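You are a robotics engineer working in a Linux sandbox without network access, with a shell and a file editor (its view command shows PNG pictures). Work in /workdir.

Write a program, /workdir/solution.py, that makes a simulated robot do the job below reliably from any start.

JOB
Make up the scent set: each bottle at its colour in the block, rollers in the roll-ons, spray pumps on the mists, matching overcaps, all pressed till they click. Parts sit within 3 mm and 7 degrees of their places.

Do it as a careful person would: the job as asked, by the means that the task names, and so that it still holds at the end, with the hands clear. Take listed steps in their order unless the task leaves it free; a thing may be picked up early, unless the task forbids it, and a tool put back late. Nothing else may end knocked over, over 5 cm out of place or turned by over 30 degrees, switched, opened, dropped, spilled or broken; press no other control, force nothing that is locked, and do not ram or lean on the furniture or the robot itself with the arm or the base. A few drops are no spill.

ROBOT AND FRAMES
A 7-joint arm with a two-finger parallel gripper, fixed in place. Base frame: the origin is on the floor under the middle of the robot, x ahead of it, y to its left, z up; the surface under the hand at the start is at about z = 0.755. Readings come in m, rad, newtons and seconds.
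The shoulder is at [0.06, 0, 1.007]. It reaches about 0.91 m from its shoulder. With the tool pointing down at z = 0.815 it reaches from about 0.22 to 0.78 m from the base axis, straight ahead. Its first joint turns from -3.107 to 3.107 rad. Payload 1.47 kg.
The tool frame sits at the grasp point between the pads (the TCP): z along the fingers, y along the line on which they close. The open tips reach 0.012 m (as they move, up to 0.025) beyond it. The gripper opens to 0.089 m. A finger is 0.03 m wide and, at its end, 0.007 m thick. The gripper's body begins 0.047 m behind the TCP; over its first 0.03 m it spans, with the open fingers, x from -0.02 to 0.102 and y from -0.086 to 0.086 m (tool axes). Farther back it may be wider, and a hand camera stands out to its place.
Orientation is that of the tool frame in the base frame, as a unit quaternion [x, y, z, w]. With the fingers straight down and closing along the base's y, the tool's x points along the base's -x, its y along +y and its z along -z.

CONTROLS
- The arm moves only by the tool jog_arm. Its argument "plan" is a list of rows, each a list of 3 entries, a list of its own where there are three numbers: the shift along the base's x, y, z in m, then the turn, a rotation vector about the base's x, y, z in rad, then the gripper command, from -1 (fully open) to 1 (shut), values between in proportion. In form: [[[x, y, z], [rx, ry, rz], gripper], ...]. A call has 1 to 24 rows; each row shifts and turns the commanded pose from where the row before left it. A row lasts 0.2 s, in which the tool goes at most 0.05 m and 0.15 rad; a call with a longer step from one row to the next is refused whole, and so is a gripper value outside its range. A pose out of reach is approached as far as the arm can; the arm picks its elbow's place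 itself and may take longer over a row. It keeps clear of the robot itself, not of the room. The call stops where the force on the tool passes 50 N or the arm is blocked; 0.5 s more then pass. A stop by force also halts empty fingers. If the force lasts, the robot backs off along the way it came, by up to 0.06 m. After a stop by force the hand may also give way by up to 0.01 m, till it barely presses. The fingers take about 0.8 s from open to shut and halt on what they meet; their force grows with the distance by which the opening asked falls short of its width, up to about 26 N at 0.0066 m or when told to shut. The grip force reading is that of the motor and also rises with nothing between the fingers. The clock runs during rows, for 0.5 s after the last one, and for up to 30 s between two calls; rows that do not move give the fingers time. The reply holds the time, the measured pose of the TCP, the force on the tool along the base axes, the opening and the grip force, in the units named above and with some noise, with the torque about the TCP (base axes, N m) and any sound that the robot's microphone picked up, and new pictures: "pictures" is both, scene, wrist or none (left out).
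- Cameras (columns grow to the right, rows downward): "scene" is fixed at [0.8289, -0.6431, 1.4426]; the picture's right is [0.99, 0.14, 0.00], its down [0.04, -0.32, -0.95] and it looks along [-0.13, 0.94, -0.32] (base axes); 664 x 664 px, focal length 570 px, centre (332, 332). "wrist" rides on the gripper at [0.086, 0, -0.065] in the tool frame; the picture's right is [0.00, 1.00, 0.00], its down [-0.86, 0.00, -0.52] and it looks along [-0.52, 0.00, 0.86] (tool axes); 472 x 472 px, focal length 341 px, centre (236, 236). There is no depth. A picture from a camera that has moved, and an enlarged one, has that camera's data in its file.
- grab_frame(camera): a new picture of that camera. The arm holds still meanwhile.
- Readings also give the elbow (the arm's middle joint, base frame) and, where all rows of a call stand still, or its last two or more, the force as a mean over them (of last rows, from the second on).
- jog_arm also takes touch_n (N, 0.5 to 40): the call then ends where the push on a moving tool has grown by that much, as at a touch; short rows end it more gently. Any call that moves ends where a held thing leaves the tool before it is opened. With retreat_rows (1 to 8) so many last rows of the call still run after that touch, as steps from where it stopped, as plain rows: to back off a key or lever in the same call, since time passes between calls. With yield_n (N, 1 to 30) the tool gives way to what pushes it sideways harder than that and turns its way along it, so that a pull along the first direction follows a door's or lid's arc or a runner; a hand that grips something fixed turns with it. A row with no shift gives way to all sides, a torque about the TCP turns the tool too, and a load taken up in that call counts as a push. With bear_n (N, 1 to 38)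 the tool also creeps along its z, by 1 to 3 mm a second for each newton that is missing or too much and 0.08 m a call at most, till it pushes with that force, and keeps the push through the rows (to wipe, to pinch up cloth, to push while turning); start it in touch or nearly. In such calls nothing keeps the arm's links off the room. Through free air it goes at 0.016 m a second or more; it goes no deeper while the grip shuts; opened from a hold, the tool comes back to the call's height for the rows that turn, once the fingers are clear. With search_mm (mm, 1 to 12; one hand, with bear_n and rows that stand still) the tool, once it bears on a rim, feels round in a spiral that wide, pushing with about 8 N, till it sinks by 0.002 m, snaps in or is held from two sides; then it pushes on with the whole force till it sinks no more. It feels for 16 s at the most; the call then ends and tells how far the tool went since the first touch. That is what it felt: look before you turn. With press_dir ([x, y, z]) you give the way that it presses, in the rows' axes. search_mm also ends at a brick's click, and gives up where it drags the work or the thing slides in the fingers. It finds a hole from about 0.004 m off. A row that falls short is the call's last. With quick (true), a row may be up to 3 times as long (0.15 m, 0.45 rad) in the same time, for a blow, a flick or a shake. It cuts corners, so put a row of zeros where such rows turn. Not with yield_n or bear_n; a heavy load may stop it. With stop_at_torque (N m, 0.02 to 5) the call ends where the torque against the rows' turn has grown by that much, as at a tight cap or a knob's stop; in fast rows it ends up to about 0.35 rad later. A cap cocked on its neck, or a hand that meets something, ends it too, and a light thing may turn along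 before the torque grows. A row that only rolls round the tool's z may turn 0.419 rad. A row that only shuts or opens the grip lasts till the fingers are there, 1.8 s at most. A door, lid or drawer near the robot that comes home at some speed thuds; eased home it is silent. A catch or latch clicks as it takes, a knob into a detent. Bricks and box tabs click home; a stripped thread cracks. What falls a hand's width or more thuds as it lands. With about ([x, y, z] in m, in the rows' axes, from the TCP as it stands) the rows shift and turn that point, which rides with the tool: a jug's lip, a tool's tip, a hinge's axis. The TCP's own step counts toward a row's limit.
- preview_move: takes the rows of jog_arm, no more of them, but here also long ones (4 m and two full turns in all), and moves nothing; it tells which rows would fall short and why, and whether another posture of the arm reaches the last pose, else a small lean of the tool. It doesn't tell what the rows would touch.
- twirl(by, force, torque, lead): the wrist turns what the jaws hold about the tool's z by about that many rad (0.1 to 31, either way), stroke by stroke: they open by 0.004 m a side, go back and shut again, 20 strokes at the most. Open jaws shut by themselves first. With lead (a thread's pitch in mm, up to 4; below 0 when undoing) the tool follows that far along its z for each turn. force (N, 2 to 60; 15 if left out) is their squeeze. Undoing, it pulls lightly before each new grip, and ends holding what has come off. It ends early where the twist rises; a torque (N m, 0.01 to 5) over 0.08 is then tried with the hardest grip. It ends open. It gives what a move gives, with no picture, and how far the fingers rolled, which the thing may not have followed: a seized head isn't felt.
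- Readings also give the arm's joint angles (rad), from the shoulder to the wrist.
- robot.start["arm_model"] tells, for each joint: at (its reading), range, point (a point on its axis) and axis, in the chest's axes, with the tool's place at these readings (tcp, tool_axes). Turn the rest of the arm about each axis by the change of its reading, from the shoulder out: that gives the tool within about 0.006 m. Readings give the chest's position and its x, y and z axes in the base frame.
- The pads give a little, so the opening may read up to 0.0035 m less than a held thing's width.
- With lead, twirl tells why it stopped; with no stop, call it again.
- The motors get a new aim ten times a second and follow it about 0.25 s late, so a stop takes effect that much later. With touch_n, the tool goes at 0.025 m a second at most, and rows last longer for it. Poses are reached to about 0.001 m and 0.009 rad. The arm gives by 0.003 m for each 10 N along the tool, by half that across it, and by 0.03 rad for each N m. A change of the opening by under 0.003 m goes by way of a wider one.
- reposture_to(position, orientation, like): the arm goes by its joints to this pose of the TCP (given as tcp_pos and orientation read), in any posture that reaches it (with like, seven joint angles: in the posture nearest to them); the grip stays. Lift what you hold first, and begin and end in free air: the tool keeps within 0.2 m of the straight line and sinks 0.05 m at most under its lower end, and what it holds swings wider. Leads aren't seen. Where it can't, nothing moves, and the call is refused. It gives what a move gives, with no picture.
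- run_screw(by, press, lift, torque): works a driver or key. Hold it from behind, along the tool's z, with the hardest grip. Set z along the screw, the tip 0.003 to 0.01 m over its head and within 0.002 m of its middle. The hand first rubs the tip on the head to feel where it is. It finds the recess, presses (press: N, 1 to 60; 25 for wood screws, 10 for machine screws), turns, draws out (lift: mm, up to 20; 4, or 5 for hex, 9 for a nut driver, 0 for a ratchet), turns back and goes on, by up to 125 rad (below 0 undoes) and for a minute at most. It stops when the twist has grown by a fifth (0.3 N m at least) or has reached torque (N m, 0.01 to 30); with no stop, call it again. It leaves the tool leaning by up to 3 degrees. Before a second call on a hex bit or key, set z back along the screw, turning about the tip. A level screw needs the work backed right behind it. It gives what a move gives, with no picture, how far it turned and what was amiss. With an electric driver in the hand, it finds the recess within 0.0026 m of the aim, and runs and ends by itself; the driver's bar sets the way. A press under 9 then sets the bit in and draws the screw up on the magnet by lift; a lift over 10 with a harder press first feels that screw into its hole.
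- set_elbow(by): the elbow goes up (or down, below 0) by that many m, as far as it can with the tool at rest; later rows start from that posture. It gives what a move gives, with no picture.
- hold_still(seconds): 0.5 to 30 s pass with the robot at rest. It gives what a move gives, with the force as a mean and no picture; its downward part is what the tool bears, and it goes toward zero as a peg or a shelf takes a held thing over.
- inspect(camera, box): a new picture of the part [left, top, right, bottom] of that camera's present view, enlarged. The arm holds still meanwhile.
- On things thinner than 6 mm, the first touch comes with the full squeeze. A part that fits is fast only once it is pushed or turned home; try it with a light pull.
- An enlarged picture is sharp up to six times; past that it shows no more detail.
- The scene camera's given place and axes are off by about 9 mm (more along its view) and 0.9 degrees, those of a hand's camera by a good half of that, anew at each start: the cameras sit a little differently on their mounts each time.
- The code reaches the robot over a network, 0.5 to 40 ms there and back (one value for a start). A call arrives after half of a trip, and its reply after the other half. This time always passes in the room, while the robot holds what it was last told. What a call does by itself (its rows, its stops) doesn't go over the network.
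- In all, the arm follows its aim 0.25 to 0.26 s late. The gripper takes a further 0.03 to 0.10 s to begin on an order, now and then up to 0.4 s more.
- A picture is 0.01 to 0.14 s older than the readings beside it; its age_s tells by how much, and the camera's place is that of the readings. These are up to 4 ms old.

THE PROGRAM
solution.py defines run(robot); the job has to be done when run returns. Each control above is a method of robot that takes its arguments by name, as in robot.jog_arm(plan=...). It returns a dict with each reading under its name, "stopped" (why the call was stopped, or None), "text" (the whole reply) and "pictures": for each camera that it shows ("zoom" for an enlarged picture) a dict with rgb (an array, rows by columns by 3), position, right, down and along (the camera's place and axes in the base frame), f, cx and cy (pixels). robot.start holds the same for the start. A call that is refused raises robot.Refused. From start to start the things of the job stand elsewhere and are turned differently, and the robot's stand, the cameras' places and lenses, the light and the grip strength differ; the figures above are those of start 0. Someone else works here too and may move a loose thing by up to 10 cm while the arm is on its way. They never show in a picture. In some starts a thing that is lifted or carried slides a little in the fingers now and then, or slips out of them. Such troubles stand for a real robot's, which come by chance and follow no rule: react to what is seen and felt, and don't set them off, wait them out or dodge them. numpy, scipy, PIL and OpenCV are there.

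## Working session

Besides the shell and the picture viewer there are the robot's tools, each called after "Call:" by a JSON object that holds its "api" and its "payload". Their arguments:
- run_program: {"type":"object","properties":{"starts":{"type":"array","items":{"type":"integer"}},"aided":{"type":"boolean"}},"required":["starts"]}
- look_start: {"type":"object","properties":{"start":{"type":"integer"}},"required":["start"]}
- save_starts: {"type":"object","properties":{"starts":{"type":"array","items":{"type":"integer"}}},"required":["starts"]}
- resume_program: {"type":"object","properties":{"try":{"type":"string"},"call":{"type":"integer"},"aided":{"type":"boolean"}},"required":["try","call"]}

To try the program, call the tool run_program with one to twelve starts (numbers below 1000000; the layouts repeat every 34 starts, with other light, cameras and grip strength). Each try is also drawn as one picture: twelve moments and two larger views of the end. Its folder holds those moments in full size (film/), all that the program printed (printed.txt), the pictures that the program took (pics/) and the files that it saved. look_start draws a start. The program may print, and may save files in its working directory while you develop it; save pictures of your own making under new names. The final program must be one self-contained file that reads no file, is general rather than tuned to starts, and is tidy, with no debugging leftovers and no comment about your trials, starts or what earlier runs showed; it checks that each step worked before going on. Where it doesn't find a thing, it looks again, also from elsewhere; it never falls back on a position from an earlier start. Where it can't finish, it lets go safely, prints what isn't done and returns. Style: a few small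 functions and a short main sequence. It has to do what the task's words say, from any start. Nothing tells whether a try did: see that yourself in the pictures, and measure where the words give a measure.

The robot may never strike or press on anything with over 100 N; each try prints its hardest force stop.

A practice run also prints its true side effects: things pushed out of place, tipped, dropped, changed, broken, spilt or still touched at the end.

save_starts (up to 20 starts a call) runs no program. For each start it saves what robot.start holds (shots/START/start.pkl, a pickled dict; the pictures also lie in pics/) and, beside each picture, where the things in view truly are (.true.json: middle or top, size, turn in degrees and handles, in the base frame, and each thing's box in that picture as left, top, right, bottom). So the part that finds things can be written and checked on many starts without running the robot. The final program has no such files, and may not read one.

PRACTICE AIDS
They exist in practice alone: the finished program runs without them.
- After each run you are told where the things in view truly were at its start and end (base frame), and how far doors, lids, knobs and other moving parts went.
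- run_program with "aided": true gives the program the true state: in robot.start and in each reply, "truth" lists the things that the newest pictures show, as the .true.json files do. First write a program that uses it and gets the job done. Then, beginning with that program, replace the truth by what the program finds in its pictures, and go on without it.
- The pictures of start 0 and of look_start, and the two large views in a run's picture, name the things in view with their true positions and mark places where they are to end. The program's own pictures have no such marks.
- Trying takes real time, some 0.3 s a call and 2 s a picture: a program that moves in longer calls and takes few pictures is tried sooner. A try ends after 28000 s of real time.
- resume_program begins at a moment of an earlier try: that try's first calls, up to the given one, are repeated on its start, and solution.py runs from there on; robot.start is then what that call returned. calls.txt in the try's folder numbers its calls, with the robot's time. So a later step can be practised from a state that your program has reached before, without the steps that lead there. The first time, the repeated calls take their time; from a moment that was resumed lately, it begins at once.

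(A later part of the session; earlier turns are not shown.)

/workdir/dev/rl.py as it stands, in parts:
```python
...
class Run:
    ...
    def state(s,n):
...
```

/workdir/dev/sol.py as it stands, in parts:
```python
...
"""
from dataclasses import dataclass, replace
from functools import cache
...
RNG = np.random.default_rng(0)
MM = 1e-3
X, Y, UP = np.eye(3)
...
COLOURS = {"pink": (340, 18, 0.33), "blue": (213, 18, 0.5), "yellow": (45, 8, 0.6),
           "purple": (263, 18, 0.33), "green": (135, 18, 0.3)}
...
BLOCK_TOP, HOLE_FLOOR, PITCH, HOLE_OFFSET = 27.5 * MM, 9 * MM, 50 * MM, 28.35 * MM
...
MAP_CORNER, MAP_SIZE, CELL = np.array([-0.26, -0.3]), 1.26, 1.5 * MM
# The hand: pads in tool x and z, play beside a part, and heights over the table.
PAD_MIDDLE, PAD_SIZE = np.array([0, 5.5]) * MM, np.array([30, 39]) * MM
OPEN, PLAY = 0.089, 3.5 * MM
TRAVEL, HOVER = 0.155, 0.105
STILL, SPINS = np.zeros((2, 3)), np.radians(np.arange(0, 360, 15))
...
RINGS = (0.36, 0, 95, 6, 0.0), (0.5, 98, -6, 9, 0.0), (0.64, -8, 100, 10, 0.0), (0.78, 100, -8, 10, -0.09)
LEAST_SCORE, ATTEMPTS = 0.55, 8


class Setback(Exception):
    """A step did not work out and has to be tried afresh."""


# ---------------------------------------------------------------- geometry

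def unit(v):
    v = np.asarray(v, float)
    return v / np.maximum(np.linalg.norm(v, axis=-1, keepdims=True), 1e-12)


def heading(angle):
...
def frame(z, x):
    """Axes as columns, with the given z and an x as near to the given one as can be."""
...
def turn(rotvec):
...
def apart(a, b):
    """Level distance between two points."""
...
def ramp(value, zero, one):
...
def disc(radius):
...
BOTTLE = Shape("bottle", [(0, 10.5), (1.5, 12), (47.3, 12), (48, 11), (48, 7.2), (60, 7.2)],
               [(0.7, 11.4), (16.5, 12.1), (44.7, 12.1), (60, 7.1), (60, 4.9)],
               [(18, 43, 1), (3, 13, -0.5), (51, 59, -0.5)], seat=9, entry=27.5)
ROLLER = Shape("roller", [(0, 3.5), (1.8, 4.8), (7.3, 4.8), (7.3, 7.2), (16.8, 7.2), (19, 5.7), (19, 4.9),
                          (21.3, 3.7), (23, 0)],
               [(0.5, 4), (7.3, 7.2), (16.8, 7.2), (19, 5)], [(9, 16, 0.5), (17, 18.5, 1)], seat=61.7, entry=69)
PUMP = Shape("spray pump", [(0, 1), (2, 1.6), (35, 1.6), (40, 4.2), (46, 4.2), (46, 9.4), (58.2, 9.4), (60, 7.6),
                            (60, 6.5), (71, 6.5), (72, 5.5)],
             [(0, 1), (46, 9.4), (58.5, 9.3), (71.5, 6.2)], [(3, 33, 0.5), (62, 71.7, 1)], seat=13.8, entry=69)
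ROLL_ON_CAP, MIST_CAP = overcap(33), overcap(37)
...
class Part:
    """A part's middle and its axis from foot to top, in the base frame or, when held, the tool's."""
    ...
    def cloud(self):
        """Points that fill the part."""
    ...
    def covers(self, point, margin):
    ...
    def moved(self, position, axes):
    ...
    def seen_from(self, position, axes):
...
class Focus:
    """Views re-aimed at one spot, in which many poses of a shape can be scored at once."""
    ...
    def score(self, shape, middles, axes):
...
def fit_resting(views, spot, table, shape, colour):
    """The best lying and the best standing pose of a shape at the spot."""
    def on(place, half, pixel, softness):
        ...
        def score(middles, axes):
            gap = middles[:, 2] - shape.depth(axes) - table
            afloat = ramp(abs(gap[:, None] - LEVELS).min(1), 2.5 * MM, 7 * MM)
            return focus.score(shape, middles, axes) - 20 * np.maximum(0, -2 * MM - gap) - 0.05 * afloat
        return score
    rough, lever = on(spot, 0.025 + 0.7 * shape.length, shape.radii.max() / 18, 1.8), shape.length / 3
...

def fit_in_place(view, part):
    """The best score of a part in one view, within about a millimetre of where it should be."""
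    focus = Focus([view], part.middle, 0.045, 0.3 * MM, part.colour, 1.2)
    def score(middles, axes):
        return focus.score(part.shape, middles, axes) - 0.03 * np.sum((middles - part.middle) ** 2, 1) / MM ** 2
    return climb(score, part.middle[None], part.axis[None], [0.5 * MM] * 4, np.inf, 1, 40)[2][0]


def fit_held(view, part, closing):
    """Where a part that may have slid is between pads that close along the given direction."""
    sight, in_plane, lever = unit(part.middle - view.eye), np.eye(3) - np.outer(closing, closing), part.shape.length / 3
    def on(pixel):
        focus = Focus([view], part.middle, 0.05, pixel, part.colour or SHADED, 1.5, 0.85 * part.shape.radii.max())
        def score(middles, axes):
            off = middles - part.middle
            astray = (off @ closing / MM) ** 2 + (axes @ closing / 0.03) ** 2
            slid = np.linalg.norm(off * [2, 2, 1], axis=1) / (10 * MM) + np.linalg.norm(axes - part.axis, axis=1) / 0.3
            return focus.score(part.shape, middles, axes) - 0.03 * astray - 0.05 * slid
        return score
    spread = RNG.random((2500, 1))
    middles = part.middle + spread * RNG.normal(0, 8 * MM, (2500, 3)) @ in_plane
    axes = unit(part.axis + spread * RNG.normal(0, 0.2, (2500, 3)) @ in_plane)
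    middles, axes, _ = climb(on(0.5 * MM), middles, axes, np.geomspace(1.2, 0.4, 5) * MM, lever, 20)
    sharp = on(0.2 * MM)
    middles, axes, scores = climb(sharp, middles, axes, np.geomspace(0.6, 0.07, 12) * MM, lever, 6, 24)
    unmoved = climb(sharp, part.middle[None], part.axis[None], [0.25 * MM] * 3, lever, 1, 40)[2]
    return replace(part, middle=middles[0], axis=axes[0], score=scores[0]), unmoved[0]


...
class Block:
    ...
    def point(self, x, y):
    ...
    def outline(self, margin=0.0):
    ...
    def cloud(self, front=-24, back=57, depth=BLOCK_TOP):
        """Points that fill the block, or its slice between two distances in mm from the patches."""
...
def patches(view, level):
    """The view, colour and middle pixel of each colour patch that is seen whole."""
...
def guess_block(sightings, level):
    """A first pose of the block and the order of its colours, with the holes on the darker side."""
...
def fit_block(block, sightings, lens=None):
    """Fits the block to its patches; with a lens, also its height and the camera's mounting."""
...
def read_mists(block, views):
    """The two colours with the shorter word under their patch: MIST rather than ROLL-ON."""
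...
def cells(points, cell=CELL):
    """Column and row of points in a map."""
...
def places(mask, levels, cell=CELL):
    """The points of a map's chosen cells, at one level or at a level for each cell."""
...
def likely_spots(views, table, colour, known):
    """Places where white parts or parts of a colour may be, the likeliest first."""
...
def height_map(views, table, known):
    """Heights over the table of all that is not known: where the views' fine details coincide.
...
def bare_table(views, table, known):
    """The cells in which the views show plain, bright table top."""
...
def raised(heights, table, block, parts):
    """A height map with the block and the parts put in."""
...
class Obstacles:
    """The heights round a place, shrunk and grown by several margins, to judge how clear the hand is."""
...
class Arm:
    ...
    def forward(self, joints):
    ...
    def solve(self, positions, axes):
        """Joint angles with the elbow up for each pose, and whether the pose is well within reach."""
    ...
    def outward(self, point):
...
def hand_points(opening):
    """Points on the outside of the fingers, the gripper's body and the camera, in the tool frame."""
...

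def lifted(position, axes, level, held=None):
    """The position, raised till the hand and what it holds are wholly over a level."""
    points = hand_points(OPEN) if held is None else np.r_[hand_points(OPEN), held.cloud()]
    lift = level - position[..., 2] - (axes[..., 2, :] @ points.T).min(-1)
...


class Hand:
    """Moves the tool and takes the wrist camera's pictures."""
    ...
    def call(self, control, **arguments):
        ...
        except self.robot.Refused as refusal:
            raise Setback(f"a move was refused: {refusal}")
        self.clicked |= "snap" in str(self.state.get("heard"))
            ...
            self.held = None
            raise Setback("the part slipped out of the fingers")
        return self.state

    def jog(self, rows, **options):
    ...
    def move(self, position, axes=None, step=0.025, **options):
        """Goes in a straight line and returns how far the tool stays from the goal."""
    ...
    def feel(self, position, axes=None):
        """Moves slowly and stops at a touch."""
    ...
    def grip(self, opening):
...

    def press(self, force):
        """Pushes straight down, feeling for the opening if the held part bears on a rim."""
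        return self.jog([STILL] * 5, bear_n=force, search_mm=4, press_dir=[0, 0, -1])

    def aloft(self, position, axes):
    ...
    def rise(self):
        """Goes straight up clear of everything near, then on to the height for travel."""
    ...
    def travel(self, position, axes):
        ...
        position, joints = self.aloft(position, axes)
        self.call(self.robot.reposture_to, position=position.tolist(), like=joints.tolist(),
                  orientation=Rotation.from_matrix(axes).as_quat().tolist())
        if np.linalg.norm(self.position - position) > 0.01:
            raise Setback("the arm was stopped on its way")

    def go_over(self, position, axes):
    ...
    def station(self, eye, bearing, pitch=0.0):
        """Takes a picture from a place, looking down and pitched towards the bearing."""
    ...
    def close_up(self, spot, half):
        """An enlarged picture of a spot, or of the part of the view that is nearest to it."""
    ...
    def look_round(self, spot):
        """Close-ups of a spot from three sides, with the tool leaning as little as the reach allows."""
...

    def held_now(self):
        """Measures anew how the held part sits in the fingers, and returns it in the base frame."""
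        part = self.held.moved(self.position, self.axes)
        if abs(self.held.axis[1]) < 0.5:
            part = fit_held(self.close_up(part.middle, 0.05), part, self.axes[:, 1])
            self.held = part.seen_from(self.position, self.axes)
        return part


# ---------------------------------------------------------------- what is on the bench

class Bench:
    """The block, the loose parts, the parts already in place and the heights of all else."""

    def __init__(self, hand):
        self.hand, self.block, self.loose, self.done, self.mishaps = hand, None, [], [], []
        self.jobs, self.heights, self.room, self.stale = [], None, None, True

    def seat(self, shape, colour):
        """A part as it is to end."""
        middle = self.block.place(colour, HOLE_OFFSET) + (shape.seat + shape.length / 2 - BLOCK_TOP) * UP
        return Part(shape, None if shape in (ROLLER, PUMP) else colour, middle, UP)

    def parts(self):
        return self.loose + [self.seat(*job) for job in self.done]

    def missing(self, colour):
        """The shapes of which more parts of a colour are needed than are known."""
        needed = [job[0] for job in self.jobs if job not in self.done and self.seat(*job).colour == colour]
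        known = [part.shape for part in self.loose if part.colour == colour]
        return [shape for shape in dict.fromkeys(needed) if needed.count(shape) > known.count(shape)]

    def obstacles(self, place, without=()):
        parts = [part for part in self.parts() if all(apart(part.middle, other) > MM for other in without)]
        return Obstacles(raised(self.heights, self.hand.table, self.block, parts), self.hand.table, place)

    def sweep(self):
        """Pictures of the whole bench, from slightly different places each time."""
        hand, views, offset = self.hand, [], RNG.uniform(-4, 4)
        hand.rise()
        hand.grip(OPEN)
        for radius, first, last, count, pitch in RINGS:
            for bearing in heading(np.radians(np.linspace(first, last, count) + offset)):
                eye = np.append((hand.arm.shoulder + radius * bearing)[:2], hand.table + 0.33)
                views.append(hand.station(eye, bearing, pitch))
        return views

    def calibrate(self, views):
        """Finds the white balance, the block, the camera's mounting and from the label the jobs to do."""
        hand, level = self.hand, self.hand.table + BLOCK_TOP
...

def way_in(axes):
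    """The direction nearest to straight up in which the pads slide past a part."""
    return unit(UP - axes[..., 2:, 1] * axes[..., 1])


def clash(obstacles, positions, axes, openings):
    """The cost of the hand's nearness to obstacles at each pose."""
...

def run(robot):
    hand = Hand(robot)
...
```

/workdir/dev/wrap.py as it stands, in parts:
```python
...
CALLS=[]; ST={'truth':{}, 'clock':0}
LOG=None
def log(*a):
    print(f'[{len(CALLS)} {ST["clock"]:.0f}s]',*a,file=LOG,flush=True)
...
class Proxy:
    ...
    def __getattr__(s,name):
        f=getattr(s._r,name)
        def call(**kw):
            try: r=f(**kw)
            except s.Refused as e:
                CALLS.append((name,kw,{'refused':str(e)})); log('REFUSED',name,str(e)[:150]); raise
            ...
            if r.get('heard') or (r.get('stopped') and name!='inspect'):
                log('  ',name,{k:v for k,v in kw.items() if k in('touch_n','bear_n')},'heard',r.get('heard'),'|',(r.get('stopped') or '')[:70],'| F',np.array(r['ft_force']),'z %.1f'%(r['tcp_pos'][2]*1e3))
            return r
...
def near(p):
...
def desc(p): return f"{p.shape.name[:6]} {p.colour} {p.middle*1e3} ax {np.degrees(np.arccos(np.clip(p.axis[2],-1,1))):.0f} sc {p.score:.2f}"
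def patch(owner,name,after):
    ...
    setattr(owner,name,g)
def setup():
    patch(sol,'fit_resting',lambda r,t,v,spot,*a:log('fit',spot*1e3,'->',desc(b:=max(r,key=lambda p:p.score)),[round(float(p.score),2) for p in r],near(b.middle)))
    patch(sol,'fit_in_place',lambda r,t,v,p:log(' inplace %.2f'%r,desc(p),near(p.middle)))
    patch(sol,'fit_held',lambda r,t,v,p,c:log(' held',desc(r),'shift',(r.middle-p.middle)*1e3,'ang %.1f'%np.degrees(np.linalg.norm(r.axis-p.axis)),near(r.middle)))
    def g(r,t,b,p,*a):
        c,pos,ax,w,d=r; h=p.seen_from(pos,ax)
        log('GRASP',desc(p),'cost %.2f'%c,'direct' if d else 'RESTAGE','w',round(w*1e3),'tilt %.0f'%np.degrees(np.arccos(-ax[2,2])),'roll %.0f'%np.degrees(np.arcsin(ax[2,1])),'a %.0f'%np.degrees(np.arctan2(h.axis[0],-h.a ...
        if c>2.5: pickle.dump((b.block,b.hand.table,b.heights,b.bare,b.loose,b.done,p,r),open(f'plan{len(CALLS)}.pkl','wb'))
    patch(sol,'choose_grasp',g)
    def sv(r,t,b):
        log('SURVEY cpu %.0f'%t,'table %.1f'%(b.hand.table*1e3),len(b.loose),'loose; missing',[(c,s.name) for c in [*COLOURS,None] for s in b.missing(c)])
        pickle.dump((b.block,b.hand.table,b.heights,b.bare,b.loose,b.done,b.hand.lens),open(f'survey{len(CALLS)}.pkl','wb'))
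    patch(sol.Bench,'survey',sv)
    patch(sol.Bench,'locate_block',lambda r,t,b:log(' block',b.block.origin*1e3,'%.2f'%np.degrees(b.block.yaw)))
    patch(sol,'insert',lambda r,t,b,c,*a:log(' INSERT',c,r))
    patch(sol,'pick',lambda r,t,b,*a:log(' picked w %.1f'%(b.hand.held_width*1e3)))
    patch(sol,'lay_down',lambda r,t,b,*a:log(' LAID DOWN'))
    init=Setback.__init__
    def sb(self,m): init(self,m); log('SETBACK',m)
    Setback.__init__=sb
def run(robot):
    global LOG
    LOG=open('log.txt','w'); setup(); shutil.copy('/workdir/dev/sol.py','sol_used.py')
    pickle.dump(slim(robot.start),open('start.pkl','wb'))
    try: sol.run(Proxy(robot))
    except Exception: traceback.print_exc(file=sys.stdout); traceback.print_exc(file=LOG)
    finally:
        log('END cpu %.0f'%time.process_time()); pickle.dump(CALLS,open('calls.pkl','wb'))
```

```bash
cd /workdir/dev; python - <<'EOF'
s=open('sol.py').read()
def rep(a,b,cnt=1):
    global s
    assert s.count(a)>=1,a
    s=s.replace(a,b)
rep("LEAST_SCORE, ATTEMPTS = 0.55, 8\n","""
# Scores at which a fit counts as a part and as beyond doubt; tries for each part; seconds for the job.
LEAST_SCORE, SURE_SCORE, TRIES, TIME_LIMIT = 0.6, 0.68, 7, 3600
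""")
rep("from dataclasses import dataclass, replace","from collections import Counter\nfrom dataclasses import dataclass, replace")
rep('''            return focus.score(shape, middles, axes) - 20 * np.maximum(0, -2 * MM - gap) - 0.05 * afloat
''','''            on_tip = ramp(axes[:, 2], -0.4, -0.7) * (shape.radii[-1] == 0)
            return focus.score(shape, middles, axes) - 20 * np.maximum(0, -2 * MM - gap) - 0.05 * afloat - 0.1 * on_tip
''')
rep('''def fit_in_place(view, part):
    """The best score of a part in one view, within about a millimetre of where it should be."""
    focus = Focus([view], part.middle''','''def fit_in_place(views, part):
    """The best score of a part within about a millimetre of where it should be."""
    focus = Focus(views, part.middle''')
rep('''    """Where a part that may have slid is between pads that close along the given direction."""
    sight, in_plane, lever = unit(part.middle - view.eye), np.eye(3)''','''    """Where a part is between pads that close along the given direction: as given, unless it has clearly slid."""
    in_plane, lever = np.eye(3)''')
rep('''    return replace(part, middle=middles[0], axis=axes[0], score=scores[0]), unmoved[0]
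''','''    if scores[0] < unmoved[0] + 0.09:
        return part
    return replace(part, middle=middles[0], axis=axes[0])
''')
rep('''    def press(self, force):
        """Pushes straight down, feeling for the opening if the held part bears on a rim."""
        return self.jog([STILL] * 5, bear_n=force, search_mm=4, press_dir=[0, 0, -1])
''','''    def press(self, force, **options):
        self.jog([STILL] * 7, bear_n=force, press_dir=[0, 0, -1], **options)

    def back_off(self):
        self.move(self.position + 0.025 * way_in(self.axes), step=0.008)

    def let_go(self):
        """Opens a little, slides off the part and opens fully once clear of it."""
        self.grip(self.state["gripper_width"] + 2 * PLAY)
        self.back_off()
        self.rise()
        self.grip(OPEN)
''')
rep('''        self.call(self.robot.reposture_to, position=position.tolist(), like=joints.tolist(),
                  orientation=Rotation.from_matrix(axes).as_quat().tolist())
        if np''','''        try:
            self.swing(position, axes, joints)
        except Refusal:
            halfway = (joints + self.state["joint angles"]) / 2
            via, via_axes = (rows[0] for rows in self.arm.forward(halfway[None])[:2])
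            self.swing(lifted(via, via_axes, self.table + TRAVEL, self.held), via_axes, halfway)
            self.swing(position, axes, joints)

    def swing(self, position, axes, joints):
        self.call(self.robot.reposture_to, position=position.tolist(), like=joints.tolist(),
                  orientation=Rotation.from_matrix(axes).as_quat().tolist())
        if np''')
rep('''            raise Setback(f"a move was refused: {refusal}")''','''            raise Refusal(f"a move was refused: {refusal}")''')
rep('''    """A step did not work out and has to be tried afresh."""
''','''    """A step did not work out and has to be tried afresh."""


class Refusal(Setback):
    """The robot would not make a move."""


class Loss(Setback):
    """Something is no longer where it was, so that the bench has to be surveyed again."""
''')
rep('raise Setback("the part slipped out of the fingers")','raise Loss("the part slipped out of the fingers")')
rep('''    def held_now(self):
        """Measures anew how the held part sits in the fingers, and returns it in the base frame."""
        part = self.held.moved(self.position, self.axes)
        if abs(self.held.axis[1]) < 0.5:
            part = fit_held(self.close_up(part.middle, 0.05), part, self.axes[:, 1])
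            self.held = part.seen_from(self.position, self.axes)
        return part
''','''    def carried(self):
        """The held part in the base frame."""
        return self.held.moved(self.position, self.axes)

    def check_hold(self):
        """Looks whether a part that is held by its sides has slid, and takes its new place if so."""
        if abs(self.held.axis[1]) < 0.5:
            part = fit_held(self.close_up(self.carried().middle, 0.05), self.carried(), self.axes[:, 1])
            self.held = part.seen_from(self.position, self.axes)

    def sees(self, part, least):
        """Whether a part is in its place, by a look from where the hand is or else from three sides."""
        return (fit_in_place([self.close_up(part.middle, 0.05)], part) > least
                or fit_in_place(list(self.look_round(part.middle)), part) > least)
''')
rep('''def lifted(position''','''def way_in(axes):
    """The direction nearest to straight up in which the pads slide past a part."""
    return unit(UP - axes[2, 1] * axes[:, 1])


def lifted(position''')
rep("PAD_MIDDLE, PAD_SIZE = np.array([0, 5.5]) * MM, np.array([30, 39]) * MM\n","PAD_MIDDLE, PAD_TIPS = 5.5 * MM, np.array([[-15, 0, 25], [15, 0, 25]]) * MM\n")
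i=s.index("# ---------------------------------------------------------------- what is on the bench")
s=s[:i]+'''# ---------------------------------------------------------------- what is on the bench

class Bench:
    """The block, the loose parts, the jobs that are done and the heights of all else.

    A job is a shape and the colour of the place in the block at which it belongs.
    """

    def __init__(self, hand):
        self.hand, self.block, self.loose, self.mishaps = hand, None, [], []
        self.jobs, self.done, self.tries = [], [], Counter()
        self.heights = self.bare = None
        self.known_table, self.stale = [], True

    def seat(self, shape, colour):
        """A part as it is to end."""
        middle = self.block.place(colour, HOLE_OFFSET) + (shape.seat + shape.length / 2 - BLOCK_TOP) * UP
        return Part(shape, None if shape in (ROLLER, PUMP) else colour, middle, UP)

    def parts(self):
        return self.loose + [self.seat(*job) for job in self.done]

    def next_jobs(self):
        """The jobs of the earliest step that can still be tried and whose host is in place."""
        left = [job for job in self.jobs if job not in self.done]
        ready = [job for job in left if self.tries[job] < TRIES and job == next(j for j in left if j[1] == job[1])]
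        return [job for job in ready if job[0].name == ready[0][0].name]

    def missing(self, colour):
        """The shapes of which more parts of a colour are needed than are known."""
        needed = Counter(job[0] for job in self.jobs if job not in self.done and self.seat(*job).colour == colour)
        return needed - Counter(part.shape for part in self.loose if part.colour == colour)

    def obstacles(self, place, without=None):
        parts = [part for part in self.parts() if without is None or apart(part.middle, without.middle) > 2 * MM]
        return Obstacles(raised(self.heights, self.hand.table, self.block, parts), self.hand.table, place)

    def sweep(self):
        """Pictures of the whole bench, from slightly different places each time."""
        hand, views, offset = self.hand, [], RNG.uniform(-4, 4)
        for radius, first, last, count, pitch in RINGS:
            for bearing in heading(np.radians(np.linspace(first, last, count) + offset)):
                eye = np.append((hand.arm.shoulder + radius * bearing)[:2], hand.table + 0.33)
                views.append(hand.station(eye, bearing, pitch))
        return views

    def calibrate(self, views):
        """Finds the white balance, the block, the camera's mounting and, from the label, the jobs."""
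        hand, level = self.hand, self.hand.table + BLOCK_TOP
        pixels = np.concatenate([view.rgb[::8, ::8].reshape(-1, 3) for view in views])
        order = np.argsort(pixels.mean(1))
        hand.lens.white = pixels[order[int(0.7 * len(order)):int(0.95 * len(order))]].mean(0)
        dark = np.median([view.rgb[..., 1] for view in views], 0) < 0.35 * hand.lens.white[1]
        hand.lens.fingers = cv2.dilate(dark.astype(np.uint8), disc(6)) > 0
        block = guess_block([patch for view in views for patch in patches(view, level)], level)
        for angle in (1.9, -1.9):
            bearing = turn(angle * UP) @ hand.arm.outward(block.origin)
            views = views + [hand.station(block.origin + 0.13 * bearing + 0.27 * UP, bearing, -0.45)]
        sightings = [patch for view in views for patch in patches(view, level)]
        if fit_block(block, sightings, hand.lens) > 0.6:
            raise Loss("the pictures of the block do not agree")
        mists = read_mists(block, {view for view, _, _ in sightings})
        hand.table, self.block = block.origin[2] - BLOCK_TOP, block
        self.jobs = [(BOTTLE, colour) for colour in block.order]
        self.jobs += [(ROLLER, colour) for colour in block.order if colour not in mists]
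        self.jobs += [(PUMP, colour) for colour in mists]
        self.jobs += [(MIST_CAP if colour in mists else ROLL_ON_CAP, colour) for colour in block.order]

    def locate_block(self):
        """Measures the block anew by its patches, and looks from higher up if they are not in view."""
        height = 0.27
        for _ in range(4):
            block, across = self.block, heading(self.block.yaw + np.pi / 2)
            side = np.copysign(1, across @ self.hand.arm.outward(block.origin))
            view = self.hand.station(block.point(0, -0.045) + height * UP, side * across, 0.16 * side - 0.28)
            sightings, fitted = list(patches(view, block.origin[2])), replace(block, origin=block.origin.copy())
            if len(sightings) < 3 or fit_block(fitted, sightings) > 1.2:
                height = 0.38
                continue
            self.block = fitted
            if height < 0.3 and apart(fitted.outline(), block.outline()).max() < 0.02:
                return
            height = 0.27
        raise Loss("the block is not where it was")

    def inspect(self, spot, colour):
        """Looks closely at a spot, and notes and returns the part there if it is one that is missing."""
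        views, fits = list(self.hand.look_round(spot)), []
        shapes = dict.fromkeys(job[0] for job in self.jobs if self.seat(*job).colour == colour)
        for _ in range(2):
            fits += [part for shape in shapes for part in fit_resting(views, spot, self.hand.table, shape, colour)]
            part = max(fits, key=lambda part: part.score)
            if not 0.52 < part.score < SURE_SCORE:
                break
            spot = part.middle
        known = any(np.linalg.norm(part.middle - other.middle) < 0.012 for other in self.parts())
        if part.score > LEAST_SCORE and part.shape in self.missing(colour) and not known:
            self.loose.append(part)
            return part

    def search(self, views, colour):
        """Drops the parts of a colour that the views no longer show, and finds those that are missing."""
        spots = likely_spots(views, self.hand.table, colour, self.block.cloud(-22, 8, 0))
        spots = [spot for spot in spots if 0.27 < apart(spot, self.hand.arm.shoulder) < 0.88]
        def shown(part):
            return any(part.covers(spot, 0.01) for spot in spots)
        self.loose = [part for part in self.loose if part.colour != colour or shown(part)]
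        stack = [self.seat(*job) for job in self.done if job[1] == colour]
        if stack and not shown(stack[0]) and not self.hand.sees(stack[-1], SEATED_SCORE):
            self.done = [job for job in self.done if job[1] != colour]
        for spot in spots[:12 if colour else 25]:
            if self.missing(colour) and not any(part.covers(spot, 0.006) for part in self.parts()):
                self.inspect(spot, colour)

    def survey(self):
        """Looks over the whole bench, measures the parts that are still needed and maps the rest."""
        views = self.sweep()
        if self.block:
            self.refind_block(views)
        else:
            self.calibrate(views)
        for colour in [*COLOURS, None]:
            self.search(views, colour)
        known = np.concatenate([self.block.cloud(), *map(Part.cloud, self.parts())])
        self.heights = cv2.fillConvexPoly(height_map(views, self.hand.table, known), cells(self.block.outline(6 * MM)), 0)
        self.bare, self.stale = bare_table(views, self.hand.table, known), False
        self.known_table += [*self.block.outline(0.04), *(part.middle for part in self.loose)]

    def refind_block(self, views):
        sightings = [patch for view in views for patch in patches(view, self.block.origin[2])]
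        if len(sightings) > 10:
            fit_block(self.block, sightings)
        self.locate_block()

    def free_spot(self):
        """A place on the bare table, between things known to be on it, with room all round."""
        free = (raised(self.heights, self.hand.table, self.block, self.parts()) < 2 * MM) & self.bare
        room = cv2.distanceTransform(free.astype(np.uint8), cv2.DIST_L2, 5) * CELL
        amid = cv2.fillConvexPoly(np.zeros(free.shape, np.uint8), cv2.convexHull(cells(np.array(self.known_table))), 1) > 0
        spots = places(amid, self.hand.table)
        merit = np.minimum(room[amid], 0.06) - 0.15 * abs(apart(spots, self.hand.arm.shoulder) - 0.47)
        return spots[merit.argmax()]


# ---------------------------------------------------------------- choosing grasps

def side_grips(shape, angle):
    """Grips across a shape whose axis leans by an angle in the plane of the pads.

    Each is a row of the part's middle and axis in the tool frame, its width, the length of the
    line on which the pads touch it, and whether they stay clear of its host when it is seated.
    """
    x, z = np.meshgrid(*[np.arange(-64, 65) * MM] * 2)
    axis = np.array([np.sin(angle), 0, -np.cos(angle)])
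    height, across = shape.length / 2 + x * axis[0] + z * axis[2], z * axis[0] - x * axis[2]
    over_table = height + shape.seat
    host = np.where(over_table < BLOCK_TOP + 3 * MM, 1, BOTTLE.radius(over_table - HOLE_FLOOR) * (shape is not BOTTLE))
    width, host_width = (cv2.dilate(np.sqrt(np.maximum(radius ** 2 - across ** 2, 0)), np.ones((41, 33)))
                         for radius in (shape.radius(height), host))
    middles = np.dstack([-x, 0 * x, PAD_MIDDLE - z])
    usable = middles[..., 2] - shape.depth(axis) > -12 * MM
    usable[1::2, ::2] = usable[::2, 1::2] = False
    for low, high, radius in zip(shape.heights, shape.heights[1:], shape.radii):
        if high - low > 5 * MM and abs(shape.radius(high - MM) - radius) < 0.1 * MM:
            line = ramp(abs(across), MM, 0) * ((low < height) & (height < high))
            touch = [cv2.boxFilter(line, -1, size, normalize=False) * MM for size in ((29, 39), (25, 33), (17, 27))]
            fits = usable & (width < radius + 0.2 * MM) & (touch[0] > 4 * MM)
            seatable = (host_width < radius - 0.5 * MM) & (radius == shape.radii.max()) & (abs(angle) < 1.06)
            yield from np.c_[middles[fits], np.tile([*axis, 2 * radius], (fits.sum(), 1)),
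                             np.mean(touch, 0)[fits], seatable[fits]]


@cache
def grips(shape):
    """The columns of all grips of a shape. Short parts can also be held by their ends."""
    rows = [row for angle in np.radians(np.arange(-150, 151, 7.5)) for row in side_grips(shape, angle)]
    if shape.length < 40 * MM:
        rows += [(x * MM, 0, z * MM, 0, 1, 0, shape.length, 4 * MM, 0) for x, z in product(range(-12, 13, 3), range(14, 23))]
    rows = np.array(rows)
    return rows[:, :3], rows[:, 3:6], rows[:, 6], rows[:, 7], rows[:, 8] > 0


def grip_costs(shape, detour):
    """How poor each grip is. detour is the cost of having to lay the part down and grip it anew."""
    middles, axes, widths, touches, seatable = grips(shape)
    slant = np.arccos(-axes[:, 2])
    costs = 1.5 * ramp(touches, 13 * MM, 2 * MM) + 5 * np.linalg.norm(middles - 0.01 * UP, axis=1)
    costs += 0.6 * ramp(widths, 2 * shape.radii.max(), 0)
    return costs + np.where(seatable, 0.65 * slant ** 2, detour + 0.7 * np.sin(2 * slant) ** 2)


def turn_costs(bench, part, axes):
    """How poor each way to turn the tool at a part is: far from upright, out of reach or tried in vain."""
    leans = np.arccos(np.clip(-axes[..., 2, 2], -1, 1))
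    costs, allowed = np.where(leans < 1.06, 0.65 * leans ** 2, np.inf), leans < 1.06
    costs[allowed] += reach_cost(bench.hand, part.middle - 0.015 * axes[allowed][:, :, 2], axes[allowed])
    for place, tried in bench.mishaps:
        costs += 1.5 * ramp(abs((axes * tried).sum(-2)).min(-1), 0.8, 1) * part.covers(place, 0.02)
    return costs


def clash(obstacles, positions, axes, widths):
    """The cost of the hand's nearness to obstacles at each pose, with the fingers round such widths."""
    points = hand_points(0) + np.multiply.outer(widths + 2 * PLAY, hand_points(1) - hand_points(0))
    return obstacles.cost(positions[:, None] + points @ axes.swapaxes(1, 2))


def reach_cost(hand, positions, axes, held=None):
    """Endless where a pose or the hover over it is out of reach, else slight for a rolled wrist."""
    hovers = lifted(positions, axes, hand.table + HOVER, held)
    joints, within = hand.arm.solve(np.r_[positions, hovers], np.r_[axes, axes])
    return np.where(within.reshape(2, -1).all(0), 0.03 * abs(joints[:len(axes), 6]), np.inf)


def placings(hand, held, width, middle, upright, obstacles):
    """Costs, positions and axes that bring a held part to a place, standing or lying, at each heading."""
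    base = frame(UP, X) @ frame(held.axis, Y).T if upright else frame(X, UP) @ frame(held.axis, -UP).T
    axes = turn(np.outer(SPINS, UP)) @ base
    positions = middle - axes @ held.middle
    return reach_cost(hand, positions, axes, held) + clash(obstacles, positions, axes, width), positions, axes


def shortlist(bench, part, detour, obstacles):
    """The cheapest grip for each turn of the tool, as (cost, number of the grip, tool axes), best first."""
    middles, held_axes, widths, _, seatable = grips(part.shape)
    held_axes, kinds = np.unique(held_axes, axis=0, return_inverse=True)
    rolls = frame(part.axis, np.cross(part.axis, UP + 1e-3 * X)) @ turn(np.outer(SPINS, UP))
    axes = rolls @ frame(held_axes, Y + 1e-6 * X).swapaxes(1, 2)[:, None]
    costs = (grip_costs(part.shape, detour)[:, None] + turn_costs(bench, part, axes)[kinds]).ravel()
    order, found = np.argsort(costs)[:np.isfinite(costs).sum()], {}
    for batch in (order[first:first + 2000] for first in range(0, len(order), 2000)):
        if found and costs[batch[0]] > min(found.values())[0] + 0.3:
            break
        rows, spins = np.divmod(batch, len(SPINS))
        poses = axes[kinds[rows], spins]
        positions = part.middle - np.einsum("nij,nj->ni", poses, middles[rows])
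        clear = (positions[:, 2:] + poses[:, 2] @ PAD_TIPS.T).min(1) > bench.hand.table + MM
        totals = costs[batch][clear] + clash(obstacles, positions[clear], poses[clear], widths[rows[clear]])
        for total, row, spin in zip(totals, rows[clear], spins[clear]):
            key = kinds[row], spin, seatable[row]
            found[key] = min(found.get(key, (np.inf,)), (total, row, spin))
    return [(total, row, axes[kinds[row], spin]) for total, row, spin in sorted(found.values())]


@dataclass
class Grasp:
    cost: float
    position: np.ndarray = None
    axes: np.ndarray = None
    width: float = 0.0
    seatable: bool = False


def choose_grasp(bench, part, seat, detour):
    """The grasp that is best at the part, on the way in and, if it can go straight there, at its seat."""
    middles, held_axes, widths, _, seatable = grips(part.shape)
    at_part, at_seat, best = bench.obstacles(part.middle, part), bench.obstacles(seat.middle, seat), Grasp(np.inf)
    for cost, row, axes in shortlist(bench, part, detour, at_part)[:40]:
        if cost < best.cost:
            held, position = replace(part, middle=middles[row], axis=held_axes[row]), part.middle - axes @ middles[row]
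            cost += reach_cost(bench.hand, position[None], axes[None], held)[0]
            cost += 0.5 * clash(at_part, (position + 0.02 * way_in(axes))[None], axes[None], widths[row])[0]
            if seatable[row]:
                cost += placings(bench.hand, held, widths[row], seat.middle, True, at_seat)[0].min()
            if cost < best.cost:
                best = Grasp(cost, position, axes, widths[row], seatable[row])
    if best.position is None:
        raise Setback(f"no grasp of a {part.shape.name} is in reach")
    return best


# ---------------------------------------------------------------- the job

def measure_again(bench, part):
    """Replaces a part by what a close look at its place shows."""
    if part in bench.loose:
        bench.loose.remove(part)
    again = bench.inspect(part.middle, part.colour)
    if not again or again.shape is not part.shape:
        raise Loss(f"a {part.shape.name} is no longer where it was")
    return again


def pick(bench, part, grasp):
    """Checks that the part is still there, grips it and draws it clear."""
    hand, approach = bench.hand, grasp.position + 0.025 * way_in(grasp.axes)
    hand.go_over(approach, grasp.axes)
    if fit_in_place([hand.close_up(part.middle, 0.05)], part) < 0.7 * part.score:
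        again = measure_again(bench, part)
        if np.linalg.norm(again.middle - part.middle) > 1.5 * MM or again.axis @ part.axis < 0.99:
            raise (Loss if apart(again.middle, part.middle) > 0.02 else Setback)(f"a {part.shape.name} has moved")
        part = again
        hand.go_over(approach, grasp.axes)
    hand.grip(grasp.width + 2 * PLAY)
    level = abs(grasp.axes[2, 1]) < 0.05
    arrived = (level or hand.feel(approach, grasp.axes) < 3 * MM) and hand.feel(grasp.position, grasp.axes) < 3 * MM
    held = part.seen_from(hand.position, hand.axes)
    if not arrived or abs(hand.grip(0) - grasp.width + 0.5 * MM) > 2 * MM:
        bench.mishaps.append((part.middle, grasp.axes))
        hand.opening = grasp.width + 2 * PLAY
        hand.let_go(grasp.width)
        measure_again(bench, part)
        raise Setback("the fingers did not close on the part" if arrived else "the fingers met something on the way")
    bench.loose.remove(part)
    hand.take(held)


def lay_down(bench):
    """Puts the held part on a free spot, turned so that it is easy to grip again, and measures it there."""
    hand = bench.hand
    hand.rise()
    hand.check_hold()
    held = hand.held
    upright = held.axis[2] < -0.8 and held.shape is not PUMP
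    for _ in range(3):
        spot = bench.free_spot()
        middle, obstacles = spot + held.shape.depth(UP if upright else X) * UP, bench.obstacles(spot)
        costs, positions, axes = placings(hand, held, hand.held_width, middle, upright, obstacles)
        if not upright:
            slanted = (replace(held, middle=0.035 * UP, axis=unit([side, 0, -1])) for side in (-1, 1))
            costs += np.min([placings(hand, next_hold, 0.025, middle, False, obstacles)[0] for next_hold in slanted], 0)
        hand.go_over(positions[costs.argmin()], axes[costs.argmin()])
        if hand.feel(positions[costs.argmin()] - 0.012 * UP) > 4 * MM:
            part = hand.carried()
            hand.let_go(hand.held_width)
            measure_again(bench, part)
            return
        bench.bare &= cv2.circle(np.ones_like(bench.bare, np.uint8), cells(spot), 25, 0, -1) > 0
    raise Setback("no place to lay the part down was found")


def insert(bench, job):
    """Lowers the held part into its host and presses it home. Returns how far it stays above its seat."""
    hand, shape = bench.hand, job[0]
    bench.locate_block()
    seat, depth = bench.seat(*job), shape.entry - shape.seat
    costs, positions, axes = placings(hand, hand.held, hand.held_width, seat.middle, True, bench.obstacles(seat.middle, seat))
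    hand.go_over(positions[costs.argmin()], axes[costs.argmin()])
    hand.check_hold()
    axes = Rotation.align_vectors(UP, hand.carried().axis)[0].as_matrix() @ hand.axes
    position, hand.clicked = seat.middle - axes @ hand.held.middle, False
    def short():
        return hand.position[2] - position[2]
    if hand.feel(position + (depth + 5 * MM) * UP, axes) < 3 * MM:
        hand.feel(position - 4 * MM * UP, axes)
    if 3 * MM < short() < depth + 4 * MM and not hand.clicked:
        hand.press(8 if shape is BOTTLE else 18, search_mm=4)
    for force in () if shape is BOTTLE else (18, 30):
        if -3 * MM < short() < 5 * MM and not hand.clicked:
            hand.press(force)
    return short()


def fit_part(bench, job):
    """Seats the held part and lets go of it, checking by depth, click and a look that it is home."""
    hand, shape = bench.hand, job[0]
    for _ in range(3):
        short = insert(bench, job)
        if hand.clicked or -3 * MM < short < 4 * MM:
            part, clicked = hand.carried(), hand.clicked
            hand.let_go(hand.held_width)
            if (clicked or shape is BOTTLE) and hand.sees(bench.seat(*job), SEATED_SCORE):
                bench.done.append(job)
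                return
            bench.loose.append(replace(part, score=LEAST_SCORE))
            raise Setback(f"a {shape.name} did not go home")
    raise Setback(f"a {shape.name} did not go in")


def do_one(bench, jobs):
    """Does one of the jobs, with the part that has been tried least and lies highest."""
    pairs = [(part, job) for part, job in product(bench.loose, jobs) if part.shape is job[0] and part.colour in (None, job[1])]
    if not pairs:
        bench.tries.update(jobs * 3)
        raise Loss(f"no {jobs[0][0].name} was found")
    def trouble(pair):
        return sum(pair[0].covers(place, 0.02) for place, _ in bench.mishaps), -pair[0].middle[2], bench.tries[pair[1]]
    part, job = min(pairs, key=trouble)
    bench.tries[job] += 1
    grasp = choose_grasp(bench, part, bench.seat(*job), 1.5 + 1.5 * bench.tries[job])
    pick(bench, part, grasp)
    if grasp.seatable:
        fit_part(bench, job)


def report(bench):
    if not bench.jobs:
        print("Not done: the block was not found.")
    for shape, colour in bench.jobs:
        if (shape, colour) not in bench.done:
            print(f"Not done: the {shape.name} at the {colour} place.")


def run(robot):
    hand = Hand(robot)
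    bench = Bench(hand)
    for _ in range(70):
        try:
            if hand.held:
                lay_down(bench)
            elif hand.state["clock"] > TIME_LIMIT or bench.jobs and not bench.next_jobs():
                break
            elif bench.stale:
                hand.clear()
                bench.survey()
            else:
                do_one(bench, bench.next_jobs())
        except Setback as setback:
            print(f"Setback: {setback}.")
            bench.stale |= isinstance(setback, Loss)
    hand.clear()
    report(bench)
'''
rep('''    def back_off(self):
        self.move(self.position + 0.025 * way_in(self.axes), step=0.008)

    def let_go(self):
        """Opens a little, slides off the part and opens fully once clear of it."""
        self.grip(self.state["gripper_width"] + 2 * PLAY)
        self.back_off()
        self.rise()
        self.grip(OPEN)
''','''    def take(self, held):
        """Notes a part that the pads have just centred between them, and draws it out of its place."""
        axis = np.sign(held.axis) * Y if abs(held.axis[1]) > 0.5 else unit(held.axis * (X + UP))
        self.held, self.held_width = replace(held, middle=held.middle * (X + UP), axis=axis), self.state["gripper_width"]
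        self.move(self.position + 0.025 * way_in(self.axes), step=0.008)

    def let_go(self, width):
        """Opens a little and slides off a part of that width."""
        self.grip(max(width, self.state["gripper_width"] - PLAY) + 2 * PLAY)
        self.move(self.position + 0.025 * way_in(self.axes), step=0.008)
        self.clear()

    def clear(self):
        self.rise()
        if self.opening < OPEN and not self.held:
            self.grip(OPEN)
''')
rep("        hand.opening = grasp.width + 2 * PLAY\n","")
rep("LEAST_SCORE, SURE_SCORE, TRIES, TIME_LIMIT = 0.6, 0.68, 7, 3600","SEATED_SCORE, LEAST_SCORE, SURE_SCORE, TRIES, TIME_LIMIT = 0.4, 0.6, 0.68, 7, 3600")
open('sol.py','w').write(s)

s=open('wrap.py').read()
i=s.index("def setup():"); j=s.index("def run(robot):")
s=s[:i]+'''def setup():
    fr=sol.fit_resting; FITS=[]
    def fit(*a):
        r=list(fr(*a)); FITS.extend(r); return r
    sol.fit_resting=fit
    def ins(r,t,b,spot,c):
        p=max(FITS,key=lambda p:p.score); log('fit' if r else 'rej',spot*1e3,'->',desc(p),len(FITS),near(p.middle)); FITS.clear()
    patch(sol.Bench,'inspect',ins)
    patch(sol,'fit_in_place',lambda r,t,v,p:log(' inplace%d %.2f'%(len(v),r),desc(p),near(p.middle)))
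    patch(sol,'fit_held',lambda r,t,v,p,c:log(' held' if r is p else ' SLID',desc(r),'shift',(r.middle-p.middle)*1e3,'ang %.1f'%np.degrees(np.linalg.norm(r.axis-p.axis)),near(r.middle)))
    def g(r,t,b,p,*a):
        h=p.seen_from(r.position,r.axes); ax=r.axes.clip(-1,1)
        log('GRASP',desc(p),'cost %.2f'%r.cost,'direct' if r.seatable else 'RESTAGE','w',round(r.width*1e3),'tilt %.0f'%np.degrees(np.arccos(-ax[2,2])),'roll %.0f'%np.degrees(np.arcsin(ax[2,1])),'a %.0f'%np.degrees(np.arctan2(h.axis[0],-h.axis[2])),h.middle*1e3,'t %.1f'%t)
        if r.cost>3: pickle.dump((b.block,b.hand.table,b.heights,b.bare,b.loose,b.done,p,r),open(f'plan{len(CALLS)}.pkl','wb'))
    patch(sol,'choose_grasp',g)
    def sv(r,t,b):
        log('SURVEY cpu %.0f'%t,'table %.1f'%(b.hand.table*1e3),len(b.loose),'loose; missing',[(c,s.name) for c in [*COLOURS,None] for s in b.missing(c)])
        pickle.dump((b.block,b.hand.table,b.heights,b.bare,b.loose,b.done,b.hand.lens),open(f'survey{len(CALLS)}.pkl','wb'))
    patch(sol.Bench,'survey',sv)
    patch(sol.Bench,'locate_block',lambda r,t,b:log(' block',b.block.origin*1e3,'%.2f'%np.degrees(b.block.yaw)))
    patch(sol,'insert',lambda r,t,b,job:log(' INSERT',job[0].name,job[1],'short %.1f'%(r*1e3),b.hand.clicked))
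    patch(sol,'pick',lambda r,t,b,*a:log(' picked w %.1f'%(b.hand.held_width*1e3)))
    patch(sol,'lay_down',lambda r,t,b,*a:log(' LAID DOWN'))
    init=Setback.__init__
    def sb(self,m): init(self,m); log('SETBACK',m)
    Setback.__init__=sb
'''+s[j:]
s=s.replace('''        def call(**kw):
''','''        def call(**kw):
            if ST['clock']>SIM_LIMIT or time.time()-T0>REAL_LIMIT or os.path.exists('/workdir/STOP'): raise Guard()
''').replace("LOG=None\n","LOG=None; T0=time.time(); SIM_LIMIT=1500; REAL_LIMIT=3000\nclass Guard(BaseException): pass\n")
s=s.replace("    except Exception: traceback","    except Guard: print('GUARD stop'); log('GUARD')\n    except Exception: traceback").replace("log('END cpu %.0f'%time.process_time())","log('END cpu %.0f real %.0f'%(time.process_time(),time.time()-T0))")
s=s.replace("(r.get('stopped') or '')[:70]","(r.get('stopped') or '')[14:60].replace('the force on the tool changed by as much as','touch')")
open('wrap.py','w').write(s)
EOF
python -m pyflakes sol.py 2>/dev/null; python -c "import wrap"; wc -l sol.py
```

```text
1224 sol.py
```

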